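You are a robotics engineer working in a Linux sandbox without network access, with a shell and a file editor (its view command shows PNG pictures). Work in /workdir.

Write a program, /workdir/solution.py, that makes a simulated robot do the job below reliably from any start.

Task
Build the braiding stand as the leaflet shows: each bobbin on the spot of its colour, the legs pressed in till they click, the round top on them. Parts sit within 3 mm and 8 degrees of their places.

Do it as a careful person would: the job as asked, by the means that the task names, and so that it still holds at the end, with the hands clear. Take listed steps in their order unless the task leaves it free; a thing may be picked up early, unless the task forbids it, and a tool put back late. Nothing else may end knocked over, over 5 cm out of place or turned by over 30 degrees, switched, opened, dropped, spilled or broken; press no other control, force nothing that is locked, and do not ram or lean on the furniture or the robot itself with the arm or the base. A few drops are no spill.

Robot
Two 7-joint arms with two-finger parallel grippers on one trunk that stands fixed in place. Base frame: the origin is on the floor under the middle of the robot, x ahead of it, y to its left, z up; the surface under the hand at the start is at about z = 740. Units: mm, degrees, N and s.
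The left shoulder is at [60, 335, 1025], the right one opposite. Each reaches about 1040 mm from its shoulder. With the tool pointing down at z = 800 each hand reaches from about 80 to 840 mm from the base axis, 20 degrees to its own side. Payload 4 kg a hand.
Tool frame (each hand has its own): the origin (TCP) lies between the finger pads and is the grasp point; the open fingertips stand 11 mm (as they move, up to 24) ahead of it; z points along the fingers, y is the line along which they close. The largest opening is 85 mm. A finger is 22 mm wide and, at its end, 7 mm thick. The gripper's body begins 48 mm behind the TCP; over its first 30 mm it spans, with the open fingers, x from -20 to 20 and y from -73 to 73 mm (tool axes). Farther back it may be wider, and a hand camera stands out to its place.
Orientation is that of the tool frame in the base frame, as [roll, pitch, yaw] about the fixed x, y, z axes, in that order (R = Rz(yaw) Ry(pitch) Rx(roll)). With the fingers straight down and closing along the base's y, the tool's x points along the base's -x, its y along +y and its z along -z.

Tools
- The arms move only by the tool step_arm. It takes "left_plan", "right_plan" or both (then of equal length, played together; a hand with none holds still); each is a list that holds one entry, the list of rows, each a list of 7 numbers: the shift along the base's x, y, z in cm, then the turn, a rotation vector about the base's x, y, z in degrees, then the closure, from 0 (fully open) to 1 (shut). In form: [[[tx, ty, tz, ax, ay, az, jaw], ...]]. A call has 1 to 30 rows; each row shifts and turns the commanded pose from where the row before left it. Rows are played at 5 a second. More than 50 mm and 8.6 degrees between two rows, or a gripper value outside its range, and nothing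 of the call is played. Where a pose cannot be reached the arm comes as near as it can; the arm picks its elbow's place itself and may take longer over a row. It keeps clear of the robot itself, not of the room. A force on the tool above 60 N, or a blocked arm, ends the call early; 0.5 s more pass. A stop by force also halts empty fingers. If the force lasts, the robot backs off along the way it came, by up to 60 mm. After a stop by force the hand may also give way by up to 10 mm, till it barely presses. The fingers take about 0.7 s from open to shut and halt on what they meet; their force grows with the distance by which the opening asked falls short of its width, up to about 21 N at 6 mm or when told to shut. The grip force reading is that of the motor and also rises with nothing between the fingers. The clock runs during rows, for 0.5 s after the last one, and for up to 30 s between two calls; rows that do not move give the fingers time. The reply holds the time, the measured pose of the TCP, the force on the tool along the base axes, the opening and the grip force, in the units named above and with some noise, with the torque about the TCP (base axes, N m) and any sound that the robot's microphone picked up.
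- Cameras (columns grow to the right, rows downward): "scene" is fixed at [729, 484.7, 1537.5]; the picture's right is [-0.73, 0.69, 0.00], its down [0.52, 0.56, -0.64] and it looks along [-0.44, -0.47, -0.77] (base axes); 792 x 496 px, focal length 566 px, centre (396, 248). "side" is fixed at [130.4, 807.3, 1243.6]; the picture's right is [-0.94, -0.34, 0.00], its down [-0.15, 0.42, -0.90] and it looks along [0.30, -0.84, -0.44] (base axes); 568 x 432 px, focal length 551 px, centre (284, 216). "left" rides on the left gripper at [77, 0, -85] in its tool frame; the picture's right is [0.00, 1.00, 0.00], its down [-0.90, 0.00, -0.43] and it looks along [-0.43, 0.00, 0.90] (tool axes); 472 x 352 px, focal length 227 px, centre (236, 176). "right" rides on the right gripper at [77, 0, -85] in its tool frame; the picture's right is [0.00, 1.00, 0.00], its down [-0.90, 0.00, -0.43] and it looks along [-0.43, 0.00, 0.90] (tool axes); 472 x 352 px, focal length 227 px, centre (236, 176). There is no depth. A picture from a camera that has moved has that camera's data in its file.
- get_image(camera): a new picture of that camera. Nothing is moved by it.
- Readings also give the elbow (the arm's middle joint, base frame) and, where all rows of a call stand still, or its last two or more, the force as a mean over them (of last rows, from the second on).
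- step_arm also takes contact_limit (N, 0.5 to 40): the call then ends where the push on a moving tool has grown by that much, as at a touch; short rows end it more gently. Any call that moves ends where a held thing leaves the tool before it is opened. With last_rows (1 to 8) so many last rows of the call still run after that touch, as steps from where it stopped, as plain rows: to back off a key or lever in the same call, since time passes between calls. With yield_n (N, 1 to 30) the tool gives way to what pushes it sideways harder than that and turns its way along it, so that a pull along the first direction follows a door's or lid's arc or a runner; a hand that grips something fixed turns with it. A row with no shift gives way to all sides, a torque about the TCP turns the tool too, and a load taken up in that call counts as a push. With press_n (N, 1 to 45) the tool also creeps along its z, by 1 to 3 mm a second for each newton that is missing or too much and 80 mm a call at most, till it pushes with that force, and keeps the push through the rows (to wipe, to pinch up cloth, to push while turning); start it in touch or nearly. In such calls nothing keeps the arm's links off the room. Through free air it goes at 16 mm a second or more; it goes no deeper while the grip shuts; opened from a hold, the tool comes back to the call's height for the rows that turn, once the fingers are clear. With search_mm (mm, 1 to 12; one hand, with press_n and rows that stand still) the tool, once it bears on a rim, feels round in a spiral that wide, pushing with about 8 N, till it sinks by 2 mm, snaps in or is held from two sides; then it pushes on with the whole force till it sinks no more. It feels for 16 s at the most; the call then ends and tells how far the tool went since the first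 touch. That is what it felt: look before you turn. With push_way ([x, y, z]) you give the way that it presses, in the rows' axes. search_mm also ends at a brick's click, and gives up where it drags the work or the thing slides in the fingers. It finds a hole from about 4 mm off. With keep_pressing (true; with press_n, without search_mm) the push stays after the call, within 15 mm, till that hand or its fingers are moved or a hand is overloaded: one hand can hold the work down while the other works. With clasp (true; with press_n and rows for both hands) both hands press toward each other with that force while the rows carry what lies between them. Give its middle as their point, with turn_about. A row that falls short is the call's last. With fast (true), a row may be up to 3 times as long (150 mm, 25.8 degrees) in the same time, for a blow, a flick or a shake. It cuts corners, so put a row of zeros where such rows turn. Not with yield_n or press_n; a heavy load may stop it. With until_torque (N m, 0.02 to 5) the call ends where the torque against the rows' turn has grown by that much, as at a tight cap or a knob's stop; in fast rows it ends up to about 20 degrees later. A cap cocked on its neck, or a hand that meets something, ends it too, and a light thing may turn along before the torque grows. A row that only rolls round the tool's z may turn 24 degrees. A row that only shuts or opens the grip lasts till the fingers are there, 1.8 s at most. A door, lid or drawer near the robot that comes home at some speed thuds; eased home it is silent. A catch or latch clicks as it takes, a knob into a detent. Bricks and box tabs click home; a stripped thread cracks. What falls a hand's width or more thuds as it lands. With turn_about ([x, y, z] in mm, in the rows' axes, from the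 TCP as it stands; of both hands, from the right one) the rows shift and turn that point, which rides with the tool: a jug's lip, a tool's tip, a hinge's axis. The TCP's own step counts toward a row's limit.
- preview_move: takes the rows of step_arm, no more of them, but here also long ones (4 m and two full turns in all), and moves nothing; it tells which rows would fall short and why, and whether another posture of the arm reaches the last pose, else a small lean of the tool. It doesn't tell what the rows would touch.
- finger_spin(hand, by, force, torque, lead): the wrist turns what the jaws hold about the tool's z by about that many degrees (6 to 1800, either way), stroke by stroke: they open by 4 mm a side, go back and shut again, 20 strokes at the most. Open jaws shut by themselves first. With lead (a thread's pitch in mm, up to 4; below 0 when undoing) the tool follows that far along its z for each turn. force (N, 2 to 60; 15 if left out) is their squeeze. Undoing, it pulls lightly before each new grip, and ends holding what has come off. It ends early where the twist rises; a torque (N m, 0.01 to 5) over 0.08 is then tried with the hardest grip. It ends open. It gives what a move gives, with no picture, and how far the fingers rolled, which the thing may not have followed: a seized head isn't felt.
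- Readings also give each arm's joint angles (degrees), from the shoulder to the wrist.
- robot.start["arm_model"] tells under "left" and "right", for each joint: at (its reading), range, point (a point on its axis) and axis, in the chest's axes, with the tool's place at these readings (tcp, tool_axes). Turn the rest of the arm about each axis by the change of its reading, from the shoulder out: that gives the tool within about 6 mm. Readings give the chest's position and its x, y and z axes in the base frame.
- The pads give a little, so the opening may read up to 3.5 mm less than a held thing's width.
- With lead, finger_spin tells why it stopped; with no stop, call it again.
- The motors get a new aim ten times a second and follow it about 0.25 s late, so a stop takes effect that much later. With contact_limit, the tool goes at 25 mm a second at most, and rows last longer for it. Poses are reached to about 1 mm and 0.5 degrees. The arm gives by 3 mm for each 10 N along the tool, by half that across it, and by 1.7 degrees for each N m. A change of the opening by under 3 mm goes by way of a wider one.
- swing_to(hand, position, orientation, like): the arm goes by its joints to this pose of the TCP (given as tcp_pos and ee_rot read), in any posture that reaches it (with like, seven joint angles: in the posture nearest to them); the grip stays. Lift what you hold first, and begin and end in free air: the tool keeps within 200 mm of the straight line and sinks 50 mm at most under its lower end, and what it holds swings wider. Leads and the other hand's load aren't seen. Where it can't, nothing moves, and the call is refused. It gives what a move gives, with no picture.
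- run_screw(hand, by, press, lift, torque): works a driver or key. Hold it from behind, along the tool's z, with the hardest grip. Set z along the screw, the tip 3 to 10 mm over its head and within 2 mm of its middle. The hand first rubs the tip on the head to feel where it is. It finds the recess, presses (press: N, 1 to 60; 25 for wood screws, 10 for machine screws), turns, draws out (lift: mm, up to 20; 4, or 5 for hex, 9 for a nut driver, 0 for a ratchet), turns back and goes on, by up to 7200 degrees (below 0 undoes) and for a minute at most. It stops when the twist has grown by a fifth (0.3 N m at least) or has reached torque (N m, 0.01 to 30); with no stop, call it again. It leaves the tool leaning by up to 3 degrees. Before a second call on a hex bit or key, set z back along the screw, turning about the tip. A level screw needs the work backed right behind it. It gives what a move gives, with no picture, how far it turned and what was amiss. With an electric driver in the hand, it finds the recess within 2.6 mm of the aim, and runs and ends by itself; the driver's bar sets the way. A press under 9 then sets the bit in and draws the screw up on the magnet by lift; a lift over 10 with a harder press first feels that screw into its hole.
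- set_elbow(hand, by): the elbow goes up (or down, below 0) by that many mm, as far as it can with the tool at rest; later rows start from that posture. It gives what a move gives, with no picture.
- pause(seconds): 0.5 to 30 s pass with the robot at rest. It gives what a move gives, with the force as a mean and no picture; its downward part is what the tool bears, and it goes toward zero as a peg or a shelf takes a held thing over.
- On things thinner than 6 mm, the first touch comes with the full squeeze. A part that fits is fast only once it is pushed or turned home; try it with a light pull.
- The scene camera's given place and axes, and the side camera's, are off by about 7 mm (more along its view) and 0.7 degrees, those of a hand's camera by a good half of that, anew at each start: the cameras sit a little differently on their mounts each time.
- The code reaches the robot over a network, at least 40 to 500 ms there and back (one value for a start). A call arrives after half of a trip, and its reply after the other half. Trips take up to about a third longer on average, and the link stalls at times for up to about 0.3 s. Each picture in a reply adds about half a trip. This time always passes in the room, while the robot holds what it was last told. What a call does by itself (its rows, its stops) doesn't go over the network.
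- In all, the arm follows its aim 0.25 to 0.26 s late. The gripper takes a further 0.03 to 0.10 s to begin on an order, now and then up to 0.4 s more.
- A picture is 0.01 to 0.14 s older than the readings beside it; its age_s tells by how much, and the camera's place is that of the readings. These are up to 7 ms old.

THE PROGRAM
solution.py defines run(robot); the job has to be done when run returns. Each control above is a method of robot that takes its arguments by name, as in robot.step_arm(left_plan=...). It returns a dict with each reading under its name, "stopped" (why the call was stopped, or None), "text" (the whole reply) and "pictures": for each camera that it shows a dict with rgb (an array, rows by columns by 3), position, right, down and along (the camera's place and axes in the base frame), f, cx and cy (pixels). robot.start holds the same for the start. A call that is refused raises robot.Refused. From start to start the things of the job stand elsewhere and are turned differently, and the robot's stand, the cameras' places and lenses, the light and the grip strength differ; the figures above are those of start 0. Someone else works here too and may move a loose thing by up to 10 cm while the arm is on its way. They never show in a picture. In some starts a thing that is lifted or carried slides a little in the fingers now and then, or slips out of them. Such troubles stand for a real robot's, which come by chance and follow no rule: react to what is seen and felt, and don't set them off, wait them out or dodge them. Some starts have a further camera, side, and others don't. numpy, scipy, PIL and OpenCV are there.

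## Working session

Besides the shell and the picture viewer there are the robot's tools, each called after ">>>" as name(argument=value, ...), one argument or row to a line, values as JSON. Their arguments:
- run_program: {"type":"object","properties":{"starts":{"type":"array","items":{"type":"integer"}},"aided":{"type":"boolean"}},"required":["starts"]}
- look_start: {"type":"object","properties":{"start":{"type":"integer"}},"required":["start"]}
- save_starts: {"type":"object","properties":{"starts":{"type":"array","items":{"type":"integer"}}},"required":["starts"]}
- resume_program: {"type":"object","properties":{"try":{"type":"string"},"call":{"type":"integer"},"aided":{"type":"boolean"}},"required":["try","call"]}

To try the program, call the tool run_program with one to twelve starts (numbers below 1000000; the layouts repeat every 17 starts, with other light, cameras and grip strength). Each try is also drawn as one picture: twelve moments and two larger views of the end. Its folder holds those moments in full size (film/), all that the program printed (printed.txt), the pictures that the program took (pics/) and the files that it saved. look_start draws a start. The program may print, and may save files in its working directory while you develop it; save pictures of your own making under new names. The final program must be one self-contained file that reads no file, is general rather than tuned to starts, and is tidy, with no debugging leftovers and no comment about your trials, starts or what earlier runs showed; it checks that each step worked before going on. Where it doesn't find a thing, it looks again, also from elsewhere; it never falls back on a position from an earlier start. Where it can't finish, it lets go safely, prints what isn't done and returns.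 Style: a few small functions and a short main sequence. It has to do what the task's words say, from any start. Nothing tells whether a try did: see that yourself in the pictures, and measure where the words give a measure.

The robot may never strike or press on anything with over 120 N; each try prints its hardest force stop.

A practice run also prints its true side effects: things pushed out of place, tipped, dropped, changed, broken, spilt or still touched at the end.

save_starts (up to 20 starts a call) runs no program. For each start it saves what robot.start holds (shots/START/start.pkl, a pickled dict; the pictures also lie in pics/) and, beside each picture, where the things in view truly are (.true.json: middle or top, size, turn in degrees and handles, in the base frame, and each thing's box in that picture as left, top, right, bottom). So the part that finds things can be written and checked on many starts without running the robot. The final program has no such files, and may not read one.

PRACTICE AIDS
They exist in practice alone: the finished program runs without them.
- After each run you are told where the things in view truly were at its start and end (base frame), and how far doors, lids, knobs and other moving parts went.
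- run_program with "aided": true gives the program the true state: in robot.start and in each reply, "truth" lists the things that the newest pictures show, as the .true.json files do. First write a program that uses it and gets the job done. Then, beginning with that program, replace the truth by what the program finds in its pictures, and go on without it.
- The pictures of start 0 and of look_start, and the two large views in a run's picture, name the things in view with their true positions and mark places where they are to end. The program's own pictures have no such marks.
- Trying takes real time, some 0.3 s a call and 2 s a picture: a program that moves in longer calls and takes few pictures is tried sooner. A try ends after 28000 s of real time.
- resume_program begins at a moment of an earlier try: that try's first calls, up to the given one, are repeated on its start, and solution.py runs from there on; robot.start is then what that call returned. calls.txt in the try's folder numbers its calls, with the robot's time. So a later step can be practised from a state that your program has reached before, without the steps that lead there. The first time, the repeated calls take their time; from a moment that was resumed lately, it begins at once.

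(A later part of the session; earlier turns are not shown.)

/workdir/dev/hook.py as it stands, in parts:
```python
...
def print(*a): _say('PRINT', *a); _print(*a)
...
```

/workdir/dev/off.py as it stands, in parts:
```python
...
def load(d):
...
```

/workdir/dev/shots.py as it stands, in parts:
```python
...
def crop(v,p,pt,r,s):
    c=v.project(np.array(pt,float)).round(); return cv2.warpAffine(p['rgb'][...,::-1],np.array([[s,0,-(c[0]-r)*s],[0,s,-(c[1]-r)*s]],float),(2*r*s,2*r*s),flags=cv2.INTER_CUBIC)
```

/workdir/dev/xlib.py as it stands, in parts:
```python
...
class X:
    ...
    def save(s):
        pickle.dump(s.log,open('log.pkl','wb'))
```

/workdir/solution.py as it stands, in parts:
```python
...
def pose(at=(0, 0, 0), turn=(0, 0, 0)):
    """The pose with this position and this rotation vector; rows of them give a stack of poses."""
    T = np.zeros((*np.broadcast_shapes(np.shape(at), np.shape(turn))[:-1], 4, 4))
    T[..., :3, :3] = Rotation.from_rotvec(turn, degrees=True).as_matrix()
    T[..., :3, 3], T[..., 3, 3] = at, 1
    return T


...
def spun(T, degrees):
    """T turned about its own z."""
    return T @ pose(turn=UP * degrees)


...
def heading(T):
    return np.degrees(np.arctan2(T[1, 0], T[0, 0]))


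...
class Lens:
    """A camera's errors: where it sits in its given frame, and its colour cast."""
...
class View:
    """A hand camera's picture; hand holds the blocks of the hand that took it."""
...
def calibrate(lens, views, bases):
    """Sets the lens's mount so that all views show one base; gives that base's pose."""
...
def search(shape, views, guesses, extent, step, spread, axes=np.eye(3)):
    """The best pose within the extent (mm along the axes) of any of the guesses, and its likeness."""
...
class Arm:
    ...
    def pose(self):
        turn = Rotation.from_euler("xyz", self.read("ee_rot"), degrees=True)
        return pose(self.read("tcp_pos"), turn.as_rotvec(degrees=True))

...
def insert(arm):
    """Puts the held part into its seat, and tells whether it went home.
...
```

View /workdir/runs/037_start146/film.png

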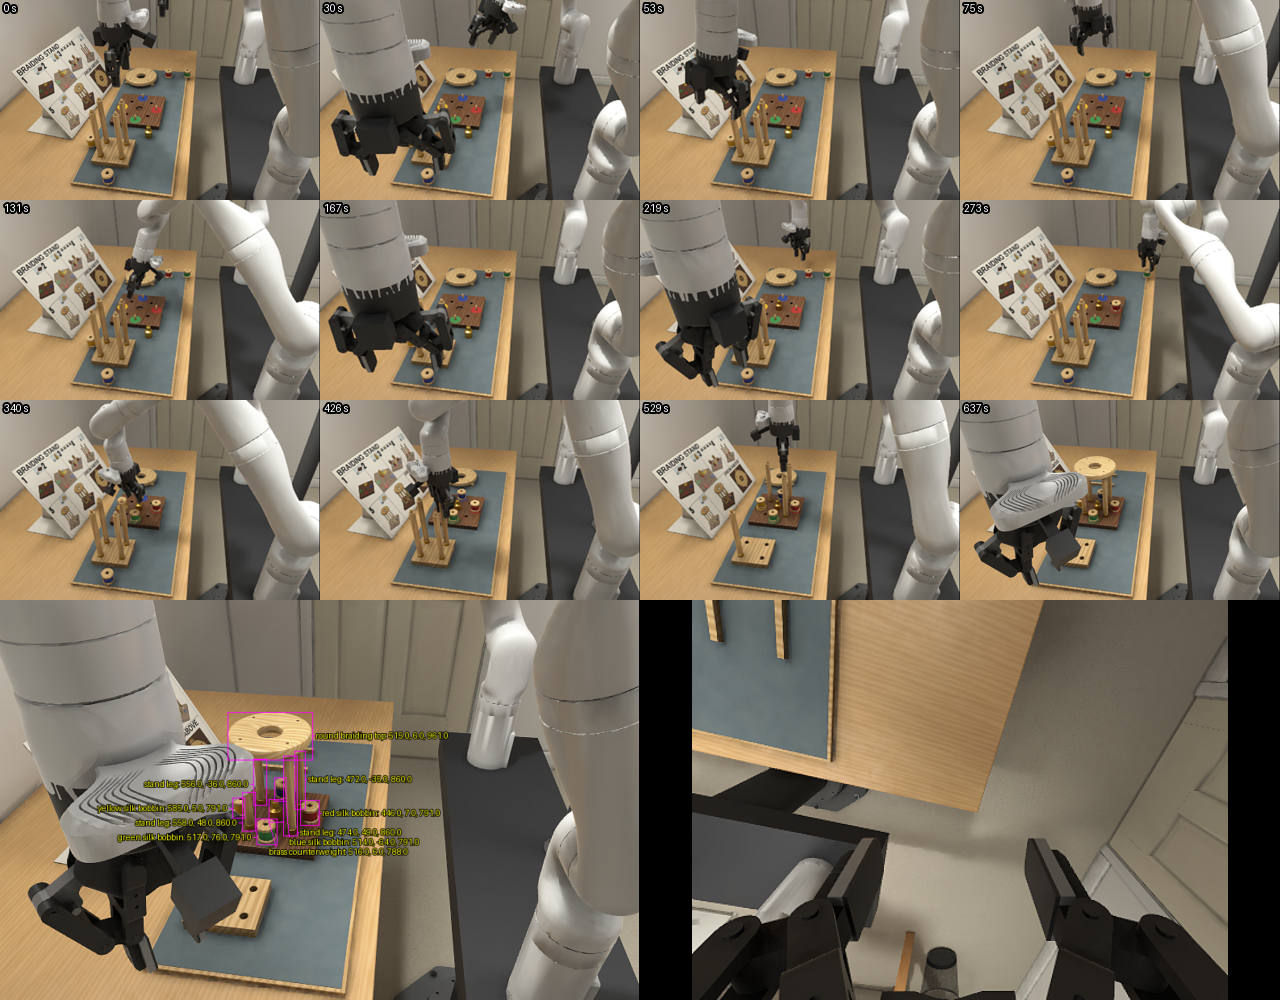

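View /workdir/tmp/ends037.png

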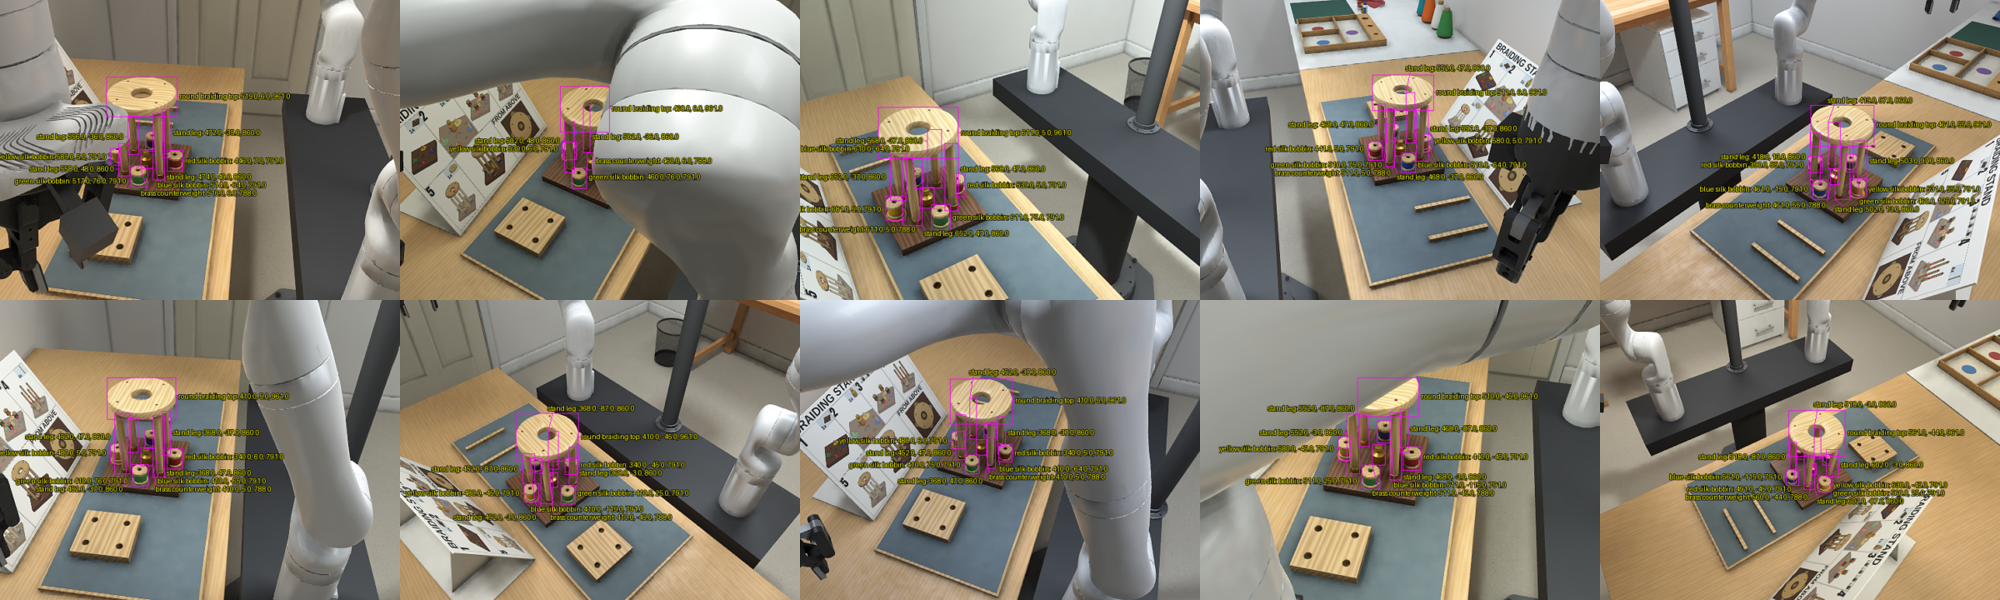

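```bash
cd /workdir; cat > tmp/base146.py <<'EOF'
import sys, json, glob, numpy as np
sys.path.insert(0,'/workdir')
import solution as S
from PIL import Image
np.set_printoptions(suppress=True, precision=1)
d='runs/037_start146/'
times={int(l.split()[0]):l.split()[1] for l in open(d+'calls.txt')}
files=sorted(glob.glob(d+'pics/*.png'))
print(len(files), json.load(open(files[0][:-3]+'json')))
lens={'left':S.Lens(),'right':S.Lens()}; V=[]
for f in files:
    j=json.load(open(f[:-3]+'json')); side=f[:-4].split('_')[-1]
    j['rgb']=np.array(Image.open(f).convert('RGB'))
    V.append((f.split('/')[-1],side,j))
import pickle; pickle.dump(V,open('tmp/v146.pkl','wb'))
print([v[0] for v in V])
EOF
python tmp/base146.py; awk '{d=$2-p; p=$2; if (d>5.5 && $4=="step_arm") print $1, $2, d}' runs/037_start146/calls.txt | tr '\n' ';'
```

```text
107 {'position': [419.7, 221.1, 1143.0], 'right': [-0.0021, 1.0, -0.0015], 'down': [0.9026, 0.0026, 0.4304], 'along': [0.4304, -0.0005, -0.9026], 'f': 226.6, 'cx': 236.0, 'cy': 176.0, 'age_s': 0.049}
['000_left.png', '000_right.png', '000_scene.png', '000_side.png', '006_right.png', '009_right.png', '013_right.png', '016_right.png', '020_right.png', '024_right.png', '027_right.png', '032_right.png', '038_left.png', '042_left.png', '044_left.png', '048_left.png', '052_left.png', '056_left.png', '059_left.png', '064_left.png', '068_left.png', '071_left.png', '075_left.png', '079_left.png', '085_right.png', '089_right.png', '092_right.png', '096_right.png', '105_left.png', '109_left.png', '113_left.png', '120_left.png', '122_left.png', '127_left.png', '130_left.png', '140_right.png', '143_right.png', '147_right.png', '152_right.png', '154_right.png', '156_right.png', '158_right.png', '162_right.png', '166_right.png', '175_left.png', '178_left.png',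 '183_left.png', '187_left.png', '189_left.png', '194_left.png', '197_left.png', '205_left.png', '209_left.png', '213_left.png', '220_left.png', '222_left.png', '224_left.png', '228_left.png', '232_left.png', '240_left.png', '245_left.png', '249_left.png', '257_left.png', '259_left.png', '261_left.png', '267_left.png', '270_left.png', '276_left.png', '280_left.png', '291_left.png', '293_left.png', '295_left.png', '297_left.png', '299_left.png', '309_left.png', '312_left.png', '321_left.png', '323_left.png', '326_left.png', '328_left.png', '330_left.png', '339_left.png', '342_left.png', '352_left.png', '354_left.png', '356_left.png', '358_left.png', '360_left.png', '370_left.png', '373_left.png', '381_left.png', '383_left.png', '385_left.png', '387_left.png', '399_right.png', '402_right.png', '406_right.png', '411_right.png', '415_right.png', '417_right.png', '419_right.png', '423_right.png', '426_right.png', '431_left.png', '435_left.png', '439_left.png', '442_left.png']
52 114.5 33.5;108 208.2 8.6;140 254.5 6.9;145 267.9 6.1;228 402.6 18.6;
```

>>> run_program(
  starts=[156,157,158,159,160,161,162],
  aided=false,
)

```text
start 156: the program ran to its end; ended at 621 s after 405 calls; force stops 0; side effects: none; picture: runs/038_start156/film.png
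truly, at the start (base frame, mm): round braiding top middle [455.0, -340.0, 773.0], turned -90.0 degrees; red silk bobbin middle [269.0, -501.0, 758.0], turned -178.0 degrees; blue silk bobbin middle [267.0, -116.0, 771.0], turned 97.0 degrees; yellow silk bobbin middle [251.0, 99.0, 771.0], turned -66.0 degrees; green silk bobbin middle [271.0, -36.0, 771.0], turned -17.0 degrees; brass counterweight middle [312.0, -405.0, 776.0], turned -86.0 degrees; stand leg middle [410.0, 165.0, 860.0], turned -90.0 degrees; stand leg middle [410.0, 105.0, 860.0], turned -90.0 degrees; stand leg middle [480.0, 165.0, 860.0], turned -90.0 degrees; stand leg middle [480.0, 105.0, 860.0], turned -90.0 degrees; braiding stand base middle [410.0, -95.0, 773.0], turned -90.0 degrees; braiding stand board middle [390.0, -95.0, 756.0], turned -90.0 degrees; braiding stand leaflet middle [698.0, -107.0, 873.0], turned -95.0 degrees
truly, at the end (base frame, mm): round braiding top middle [410.0, -94.0, 961.0], turned -90.0 degrees; red silk bobbin middle [341.0, -95.0, 791.0], turned 140.0 degrees; blue silk bobbin middle [410.0, -165.0, 791.0], turned 111.0 degrees; yellow silk bobbin middle [481.0, -95.0, 791.0], turned -110.0 degrees; green silk bobbin middle [411.0, -25.0, 791.0], turned -3.0 degrees; brass counterweight middle [411.0, -95.0, 788.0], turned -41.0 degrees; stand leg middle [368.0, -53.0, 860.0], turned -120.0 degrees; stand leg middle [368.0, -137.0, 860.0], turned -120.0 degrees; stand leg middle [452.0, -53.0, 860.0], turned -105.0 degrees; stand leg middle [452.0, -137.0, 860.0], turned -105.0 degrees
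Trying again: the red bobbin had to be moved first.
The braiding stand is built.

start 157: the program ran to its end; ended at 682 s after 407 calls; force stops 0; side effects: none; picture: runs/038_start157/film.png
truly, at the start (base frame, mm): round braiding top middle [455.0, -340.0, 773.0], turned -90.0 degrees; red silk bobbin middle [299.0, -342.0, 771.0], turned 66.0 degrees; blue silk bobbin middle [497.0, 225.0, 771.0], turned -150.0 degrees; yellow silk bobbin middle [280.0, -110.0, 771.0], turned 9.0 degrees; green silk bobbin middle [433.0, -229.0, 771.0], turned -71.0 degrees; brass counterweight middle [259.0, 32.0, 776.0], turned -35.0 degrees; stand leg middle [410.0, 165.0, 860.0], turned -90.0 degrees; stand leg middle [410.0, 105.0, 860.0], turned -90.0 degrees; stand leg middle [480.0, 165.0, 860.0], turned -90.0 degrees; stand leg middle [480.0, 105.0, 860.0], turned -90.0 degrees; braiding stand base middle [410.0, -95.0, 773.0], turned -90.0 degrees; braiding stand board middle [390.0, -95.0, 756.0], turned -90.0 degrees; braiding stand leaflet middle [683.0, -179.0, 873.0], turned -92.0 degrees
truly, at the end (base frame, mm): round braiding top middle [410.0, -95.0, 961.0], turned -90.0 degrees; red silk bobbin middle [340.0, -94.0, 791.0], turned 6.0 degrees; blue silk bobbin middle [409.0, -165.0, 791.0], turned -165.0 degrees; yellow silk bobbin middle [480.0, -94.0, 791.0], turned 39.0 degrees; green silk bobbin middle [410.0, -24.0, 791.0], turned -38.0 degrees; brass counterweight middle [409.0, -95.0, 788.0], turned -20.0 degrees; stand leg middle [368.0, -53.0, 860.0], turned -120.0 degrees; stand leg middle [368.0, -137.0, 860.0], turned -120.0 degrees; stand leg middle [452.0, -53.0, 860.0], turned -120.0 degrees; stand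 leg middle [452.0, -137.0, 860.0], turned -105.0 degrees
The braiding stand is built.

start 158: the program ran to its end; ended at 1750 s after 920 calls; force stops 0; side effects: none; picture: runs/038_start158/film.png
truly, at the start (base frame, mm): round braiding top middle [505.0, -290.0, 773.0], turned -90.0 degrees; red silk bobbin middle [313.0, -426.0, 759.0], turned 75.0 degrees; blue silk bobbin middle [617.0, 254.0, 763.0], turned 123.0 degrees; yellow silk bobbin middle [341.0, 179.0, 771.0], turned -105.0 degrees; green silk bobbin middle [380.0, -267.0, 771.0], turned -152.0 degrees; brass counterweight middle [313.0, -66.0, 776.0], turned -36.0 degrees; stand leg middle [460.0, 215.0, 860.0], turned -90.0 degrees; stand leg middle [460.0, 155.0, 860.0], turned -90.0 degrees; stand leg middle [530.0, 215.0, 860.0], turned -90.0 degrees; stand leg middle [530.0, 155.0, 860.0], turned -90.0 degrees; braiding stand base middle [460.0, -45.0, 773.0], turned -90.0 degrees; braiding stand board middle [440.0, -45.0, 756.0], turned -90.0 degrees
truly, at the end (base frame, mm): round braiding top middle [513.0, 2.0, 818.0], turned 15.0 degrees; red silk bobbin middle [390.0, -45.0, 791.0], turned 149.0 degrees; blue silk bobbin middle [459.0, -115.0, 791.0], turned 86.0 degrees; yellow silk bobbin middle [529.0, -44.0, 791.0], turned -98.0 degrees; green silk bobbin middle [459.0, 25.0, 791.0], turned -117.0 degrees; brass counterweight middle [460.0, -45.0, 788.0], turned -21.0 degrees; stand leg middle [417.0, -3.0, 860.0], turned -105.0 degrees; stand leg middle [418.0, -87.0, 860.0], turned -120.0 degrees; stand leg middle [501.0, -3.0, 860.0], turned -105.0 degrees; stand leg middle [502.0, -87.0, 860.0], turned -18.0 degrees
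Trying again: the yellow bobbin slipped out of the fingers.
Trying again: the blue bobbin needs another grasp.
Trying again: the leg 1 slipped out of the fingers.
Trying again: the leg 1 needs another grasp.
Trying again: no hand can bring the leg 1 to its place.
Trying again: the round top slipped out of the fingers.
Trying again: the round top slipped out of the fingers.
Trying again: no hand can bring the round top to its place.
Trying again: no hand can bring the round top to its place.
Trying again: no hand can bring the round top to its place.
Trying again: no hand can bring the round top to its place.
Giving up: no hand can bring the round top to its place.
Not in place: round top.

start 159: the program ran to its end; ended at 589 s after 397 calls; force stops 0; side effects: none; picture: runs/038_start159/film.png
truly, at the start (base frame, mm): round braiding top middle [555.0, -190.0, 773.0], turned -90.0 degrees; red silk bobbin middle [443.0, -238.0, 771.0], turned -19.0 degrees; blue silk bobbin middle [493.0, 402.0, 771.0], turned 22.0 degrees; yellow silk bobbin middle [427.0, 312.0, 771.0], turned -13.0 degrees; green silk bobbin middle [435.0, -323.0, 759.0], turned -9.0 degrees; brass counterweight middle [387.0, -171.0, 776.0], turned -38.0 degrees; stand leg middle [510.0, 315.0, 860.0], turned -90.0 degrees; stand leg middle [510.0, 255.0, 860.0], turned -90.0 degrees; stand leg middle [580.0, 315.0, 860.0], turned -90.0 degrees; stand leg middle [580.0, 255.0, 860.0], turned -90.0 degrees; braiding stand base middle [510.0, 55.0, 773.0], turned -90.0 degrees; braiding stand board middle [490.0, 55.0, 756.0], turned -90.0 degrees; braiding stand leaflet middle [789.0, 87.0, 873.0], turned -97.0 degrees
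truly, at the end (base frame, mm): round braiding top middle [510.0, 55.0, 961.0], turned 0.0 degrees; red silk bobbin middle [440.0, 55.0, 791.0], turned 11.0 degrees; blue silk bobbin middle [510.0, -15.0, 791.0], turned -27.0 degrees; yellow silk bobbin middle [581.0, 55.0, 791.0], turned -43.0 degrees; green silk bobbin middle [510.0, 126.0, 791.0], turned 36.0 degrees; brass counterweight middle [510.0, 56.0, 788.0], turned -8.0 degrees; stand leg middle [468.0, 97.0, 860.0], turned -120.0 degrees; stand leg middle [468.0, 13.0, 860.0], turned -120.0 degrees; stand leg middle [552.0, 97.0, 860.0], turned -120.0 degrees; stand leg middle [552.0, 13.0, 860.0], turned -120.0 degrees
Trying again: the blue bobbin isn't where it was.
The braiding stand is built.

start 160: the program ran to its end; ended at 677 s after 398 calls; force stops 0; side effects: none; picture: runs/038_start160/film.png
truly, at the start (base frame, mm): round braiding top middle [455.0, -290.0, 773.0], turned -90.0 degrees; red silk bobbin middle [378.0, -399.0, 771.0], turned -78.0 degrees; blue silk bobbin middle [325.0, 281.0, 771.0], turned -26.0 degrees; yellow silk bobbin middle [440.0, 301.0, 771.0], turned -179.0 degrees; green silk bobbin middle [332.0, -185.0, 771.0], turned 36.0 degrees; brass counterweight middle [268.0, -141.0, 776.0], turned -72.0 degrees; stand leg middle [410.0, 215.0, 860.0], turned -90.0 degrees; stand leg middle [410.0, 155.0, 860.0], turned -90.0 degrees; stand leg middle [480.0, 215.0, 860.0], turned -90.0 degrees; stand leg middle [480.0, 155.0, 860.0], turned -90.0 degrees; braiding stand base middle [410.0, -45.0, 773.0], turned -90.0 degrees; braiding stand board middle [390.0, -45.0, 756.0], turned -90.0 degrees; braiding stand leaflet middle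 [683.0, 9.0, 873.0], turned -86.0 degrees
truly, at the end (base frame, mm): round braiding top middle [410.0, -44.0, 961.0], turned -90.0 degrees; red silk bobbin middle [340.0, -45.0, 791.0], turned -33.0 degrees; blue silk bobbin middle [411.0, -114.0, 791.0], turned -56.0 degrees; yellow silk bobbin middle [481.0, -45.0, 791.0], turned 138.0 degrees; green silk bobbin middle [410.0, 24.0, 791.0], turned 52.0 degrees; brass counterweight middle [410.0, -45.0, 788.0], turned -42.0 degrees; stand leg middle [368.0, -3.0, 860.0], turned -119.0 degrees; stand leg middle [368.0, -87.0, 860.0], turned -120.0 degrees; stand leg middle [452.0, -3.0, 860.0], turned -119.0 degrees; stand leg middle [452.0, -87.0, 860.0], turned -120.0 degrees
The braiding stand is built.

start 161: the program ran to its end; ended at 731 s after 458 calls; force stops 0; side effects: none; picture: runs/038_start161/film.png
truly, at the start (base frame, mm): round braiding top middle [505.0, -290.0, 773.0], turned -90.0 degrees; red silk bobbin middle [291.0, -108.0, 771.0], turned 162.0 degrees; blue silk bobbin middle [641.0, 280.0, 758.0], turned 88.0 degrees; yellow silk bobbin middle [298.0, 123.0, 771.0], turned -43.0 degrees; green silk bobbin middle [293.0, 56.0, 771.0], turned -6.0 degrees; brass counterweight middle [363.0, 155.0, 776.0], turned -73.0 degrees; stand leg middle [460.0, 215.0, 860.0], turned -90.0 degrees; stand leg middle [460.0, 155.0, 860.0], turned -90.0 degrees; stand leg middle [530.0, 215.0, 860.0], turned -90.0 degrees; stand leg middle [530.0, 155.0, 860.0], turned -90.0 degrees; braiding stand base middle [460.0, -45.0, 773.0], turned -90.0 degrees; braiding stand board middle [440.0, -45.0, 756.0], turned -90.0 degrees; braiding stand leaflet middle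 [740.0, 2.0, 873.0], turned -91.0 degrees
truly, at the end (base frame, mm): round braiding top middle [460.0, -45.0, 961.0], turned -90.0 degrees; red silk bobbin middle [390.0, -46.0, 791.0], turned 177.0 degrees; blue silk bobbin middle [460.0, -115.0, 791.0], turned -173.0 degrees; yellow silk bobbin middle [530.0, -45.0, 791.0], turned -73.0 degrees; green silk bobbin middle [460.0, 25.0, 791.0], turned -20.0 degrees; brass counterweight middle [460.0, -46.0, 788.0], turned -102.0 degrees; stand leg middle [418.0, -3.0, 860.0], turned -120.0 degrees; stand leg middle [418.0, -87.0, 860.0], turned -120.0 degrees; stand leg middle [502.0, -3.0, 860.0], turned -120.0 degrees; stand leg middle [502.0, -87.0, 860.0], turned -120.0 degrees
Trying again: the blue bobbin had to be moved first.
Trying again: the right hand doesn't reach that far.
Trying again: the blue bobbin had to be moved first.
The braiding stand is built.

start 162: the program ran to its end; ended at 636 s after 400 calls; force stops 0; side effects: none; picture: runs/038_start162/film.png
truly, at the start (base frame, mm): round braiding top middle [455.0, -240.0, 773.0], turned -90.0 degrees; red silk bobbin middle [331.0, -193.0, 771.0], turned 36.0 degrees; blue silk bobbin middle [359.0, 253.0, 771.0], turned 17.0 degrees; yellow silk bobbin middle [278.0, 412.0, 758.0], turned -3.0 degrees; green silk bobbin middle [241.0, -197.0, 771.0], turned 16.0 degrees; brass counterweight middle [488.0, -124.0, 776.0], turned -29.0 degrees; stand leg middle [410.0, 265.0, 860.0], turned -90.0 degrees; stand leg middle [410.0, 205.0, 860.0], turned -90.0 degrees; stand leg middle [480.0, 265.0, 860.0], turned -90.0 degrees; stand leg middle [480.0, 205.0, 860.0], turned -90.0 degrees; braiding stand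 leaflet middle [706.0, -2.0, 873.0], turned -88.0 degrees; braiding stand base middle [410.0, 5.0, 773.0], turned -90.0 degrees; braiding stand board middle [390.0, 5.0, 756.0], turned -90.0 degrees
truly, at the end (base frame, mm): round braiding top middle [410.0, 5.0, 961.0], turned 0.0 degrees; red silk bobbin middle [340.0, 5.0, 791.0], turned 63.0 degrees; blue silk bobbin middle [410.0, -64.0, 791.0], turned -58.0 degrees; yellow silk bobbin middle [481.0, 6.0, 791.0], turned 116.0 degrees; green silk bobbin middle [410.0, 75.0, 791.0], turned 46.0 degrees; brass counterweight middle [410.0, 5.0, 788.0], turned -29.0 degrees; stand leg middle [368.0, 47.0, 860.0], turned -120.0 degrees; stand leg middle [368.0, -37.0, 860.0], turned -120.0 degrees; stand leg middle [452.0, 47.0, 860.0], turned -120.0 degrees; stand leg middle [452.0, -37.0, 860.0], turned -120.0 degrees
Trying again: the red bobbin isn't where it was.
The braiding stand is built.
```

View /workdir/runs/038_start158/film.png

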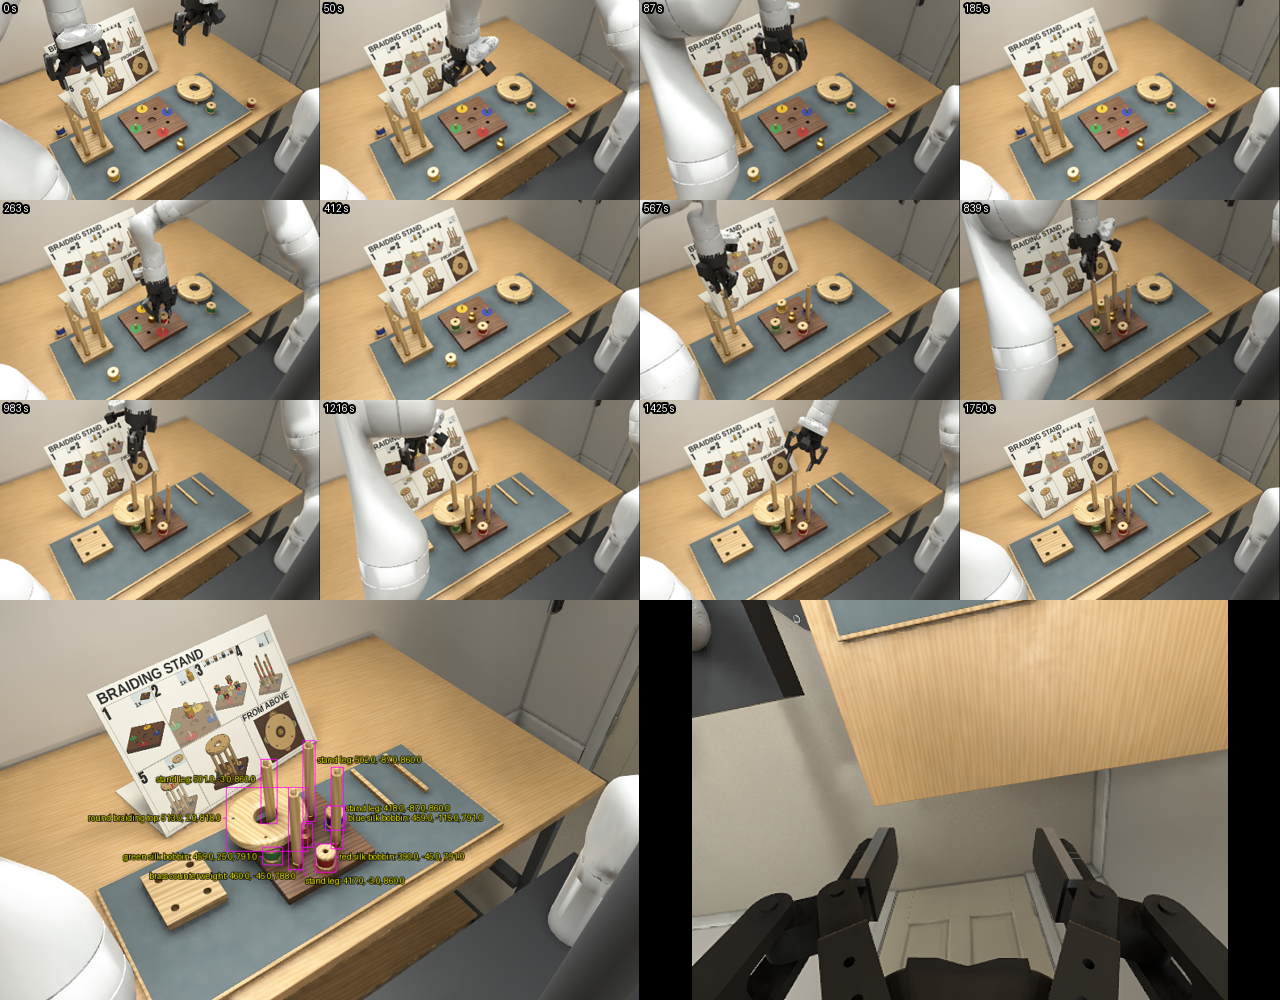

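```bash
cd /workdir; cat > tmp/base146b.py <<'EOF'
import sys, pickle, numpy as np
sys.path.insert(0,'/workdir')
import solution as S
np.set_printoptions(suppress=True, precision=1)
V=[v for v in pickle.load(open('tmp/v146.pkl','rb')) if v[1]=='left' and not v[0].startswith('000')]
lens=S.Lens(); views={int(n[:3]):S.View(j,lens,[]) for n,s,j in V}
T0=S.pose((510,5,752))
cal=[views[k] for k in (52,56,59,64,68,71,75,79)]
T=S.calibrate(lens,cal,[S.search(S.BASE,[v],[T0],(18,18,0),6,S.FLAT)[0] for v in cal]); print('start',T[:3,3])
for k in (120,122,127,130,187,189,194,197,220,222,224,228,232,257,259,261,267,270,291,293,299,321,330,352,360,381,387):
    P,s=S.search(S.BASE,[views[k]],[S.spun(T,a) for a in (-2,0,2)],(9,9,0),3,(8,8,0.3,0.05,0.05,3))
    print(k,(P-T)[:2,3],round(S.heading(P),1),round(s,2))
EOF
python tmp/base146b.py; sed -n 178,186p runs/037_start146/calls.txt | tr '\n' ';'; echo; ls runs/038_start158/pics | wc -l; ls runs/038_start158/pics | tail -75 | tr '\n' ' '
```

```text
start [510.6   4.6 751.4]
120 [-0.   0.2] 0.1 0.63
122 [0.2 0.1] 0.1 0.67
127 [-0.   0.2] 0.0 0.81
130 [-0.1 -0. ] -0.0 0.75
187 [ 0.2 -0. ] 0.0 0.72
189 [0.  0.1] 0.0 0.65
194 [0.2 0. ] -0.0 0.64
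197 [-0.  -0.1] 0.0 0.61
220 [-0.2 -0.5] -0.1 0.46
222 [-0.2 -0.4] -0.1 0.48
224 [-0.1 -0.4] -0.1 0.44
228 [-0.2 -0.3] -0.0 0.62
232 [-0.1 -0.1] -0.0 0.57
257 [-0.2 -0. ] 0.0 0.55
259 [ 0. -0.] -0.1 0.62
261 [-0.1  0.1] -0.0 0.62
267 [4.6 1.3] -1.1 0.54
270 [4.7 1.3] -1.1 0.56
291 [4.3 1.1] -1.0 0.53
293 [4.4 0.9] -1.1 0.55
299 [4.8 1.1] -1.0 0.53
321 [4.5 0.9] -0.8 0.46
330 [4.7 1.2] -1.1 0.44
352 [4.8 0.9] -1.0 0.47
360 [4.8 0.7] -1.0 0.46
381 [4.8 0.8] -1.2 0.33
387 [4.8 1.2] -1.2 0.33
178 314.4 s get_image;179 316.1 s step_arm;180 318.5 s step_arm;181 320.2 s step_arm;182 320.3 s get_image;183 321.8 s step_arm;184 322.1 s preview_move;185 323.3 s step_arm;186 325.1 s step_arm;
472
849_right.png 852_right.json 852_right.png 856_right.json 856_right.png 859_right.json 859_right.png 862_right.json 862_right.png 865_right.json 865_right.png 870_left.json 870_left.png 873_left.json 873_left.png 876_left.json 876_left.png 879_left.json 879_left.png 884_right.json 884_right.png 887_right.json 887_right.png 891_right.json 891_right.png 894_right.json 894_right.png 898_right.json 898_right.png 901_right.json 901_right.png 904_right.json 904_right.png 907_right.json 907_right.png 912_left.json 912_left.png 915_left.json 915_left.png 918_left.json 918_left.png 921_left.json 921_left.png 926_right.json 926_right.png 929_right.json 929_right.png 932_right.json 932_right.png 935_right.json 935_right.png 938_right.json 938_right.png 941_right.json 941_right.png 946_right.json 946_right.png 949_right.json 949_right.png 956_left.json 956_left.png 959_left.json 959_left.png 962_left.json 962_left.png 965_left.json 965_left.png 970_right.json 970_right.png 973_right.json 973_right.png 977_right.json 977_right.png 980_right.json 980_right.png 
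```

```bash
cd /workdir; python - <<'EOF'
import numpy as np
R={156:[(410,-95),(410,-94),(341,-95),(410,-165),(481,-95),(411,-25),(411,-95),(368,-53),(368,-137),(452,-53),(452,-137)],
157:[(410,-95),(410,-95),(340,-94),(409,-165),(480,-94),(410,-24),(409,-95),(368,-53),(368,-137),(452,-53),(452,-137)],
159:[(510,55),(510,55),(440,55),(510,-15),(581,55),(510,126),(510,56),(468,97),(468,13),(552,97),(552,13)],
160:[(410,-45),(410,-44),(340,-45),(411,-114),(481,-45),(410,24),(410,-45),(368,-3),(368,-87),(452,-3),(452,-87)],
161:[(460,-45),(460,-45),(390,-46),(460,-115),(530,-45),(460,25),(460,-46),(418,-3),(418,-87),(502,-3),(502,-87)],
162:[(410,5),(410,5),(340,5),(410,-64),(481,6),(410,75),(410,5),(368,47),(368,-37),(452,47),(452,-37)]}
seats=np.array([0,-70,-70j,70,70j,0,-42+42j,-42-42j,42+42j,42-42j])
for k,v in R.items():
    p=np.array([complex(*q) for q in v]); print(k,'worst part off its place %.1f mm'%abs(p[1:]-p[0]-seats).max())
from PIL import Image
W=Image.new('RGB',(3*480,2*360))
for i,k in enumerate(R):
    W.paste(Image.open(f'runs/038_start{k}/film.png').crop((100,620,580,980)),(i%3*480,i//3*360))
W.save('tmp/ends038.png')
EOF
md5sum solution.py runs/037_start146/solution.py runs/038_start162/solution.py; grep -h "slipped" runs/03[78]_start*/printed.txt | sort | uniq -c; grep -l slipped runs/03[78]_start*/printed.txt
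```

```text
156 worst part off its place 1.0 mm
157 worst part off its place 1.0 mm
159 worst part off its place 1.0 mm
160 worst part off its place 1.4 mm
161 worst part off its place 1.0 mm
162 worst part off its place 1.4 mm
db7ce0912b34a94239189d202f3c0f19  solution.py
db7ce0912b34a94239189d202f3c0f19  runs/037_start146/solution.py
db7ce0912b34a94239189d202f3c0f19  runs/038_start162/solution.py
      1 Trying again: the counterweight slipped out of the fingers.
      1 Trying again: the leg 1 slipped out of the fingers.
      1 Trying again: the leg 2 slipped out of the fingers.
      3 Trying again: the round top slipped out of the fingers.
      1 Trying again: the yellow bobbin slipped out of the fingers.
runs/037_start148/printed.txt
runs/037_start149/printed.txt
runs/037_start155/printed.txt
runs/038_start158/printed.txt
```

View /workdir/tmp/ends038.png

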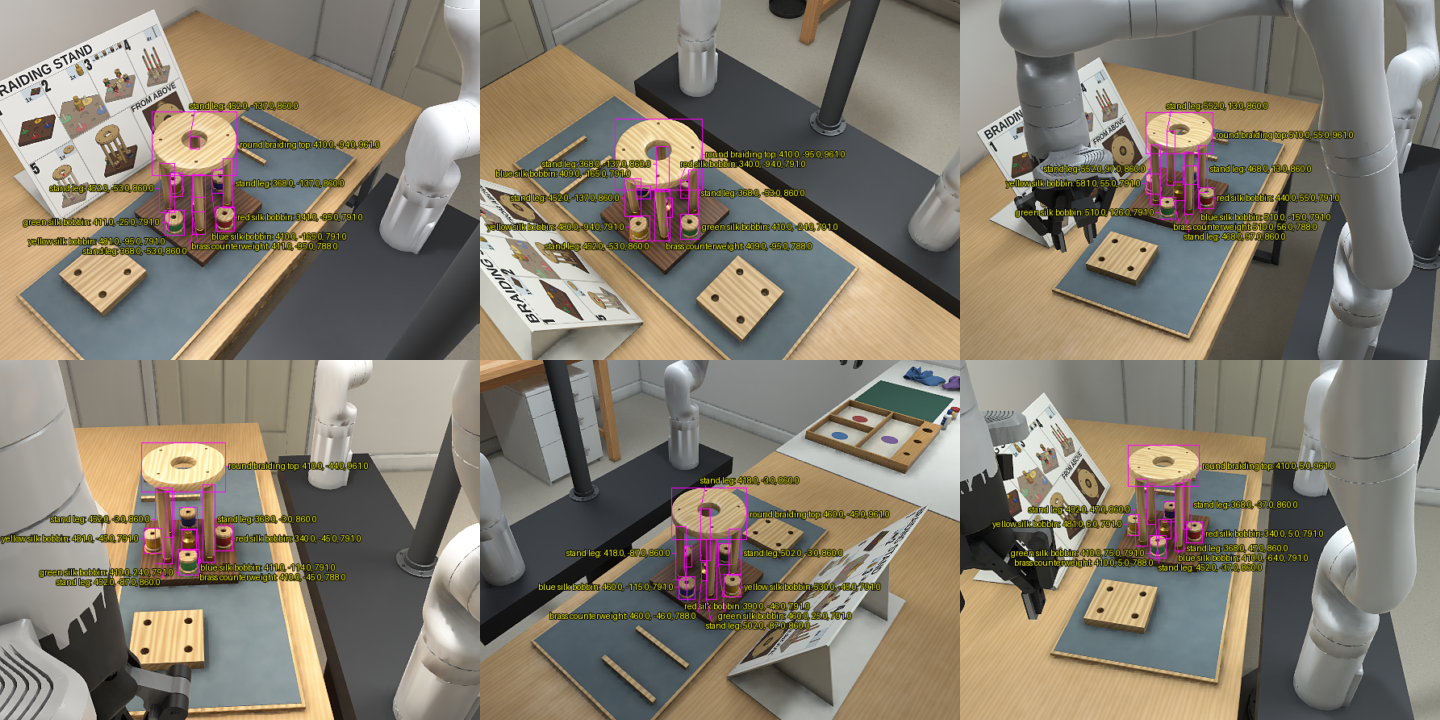

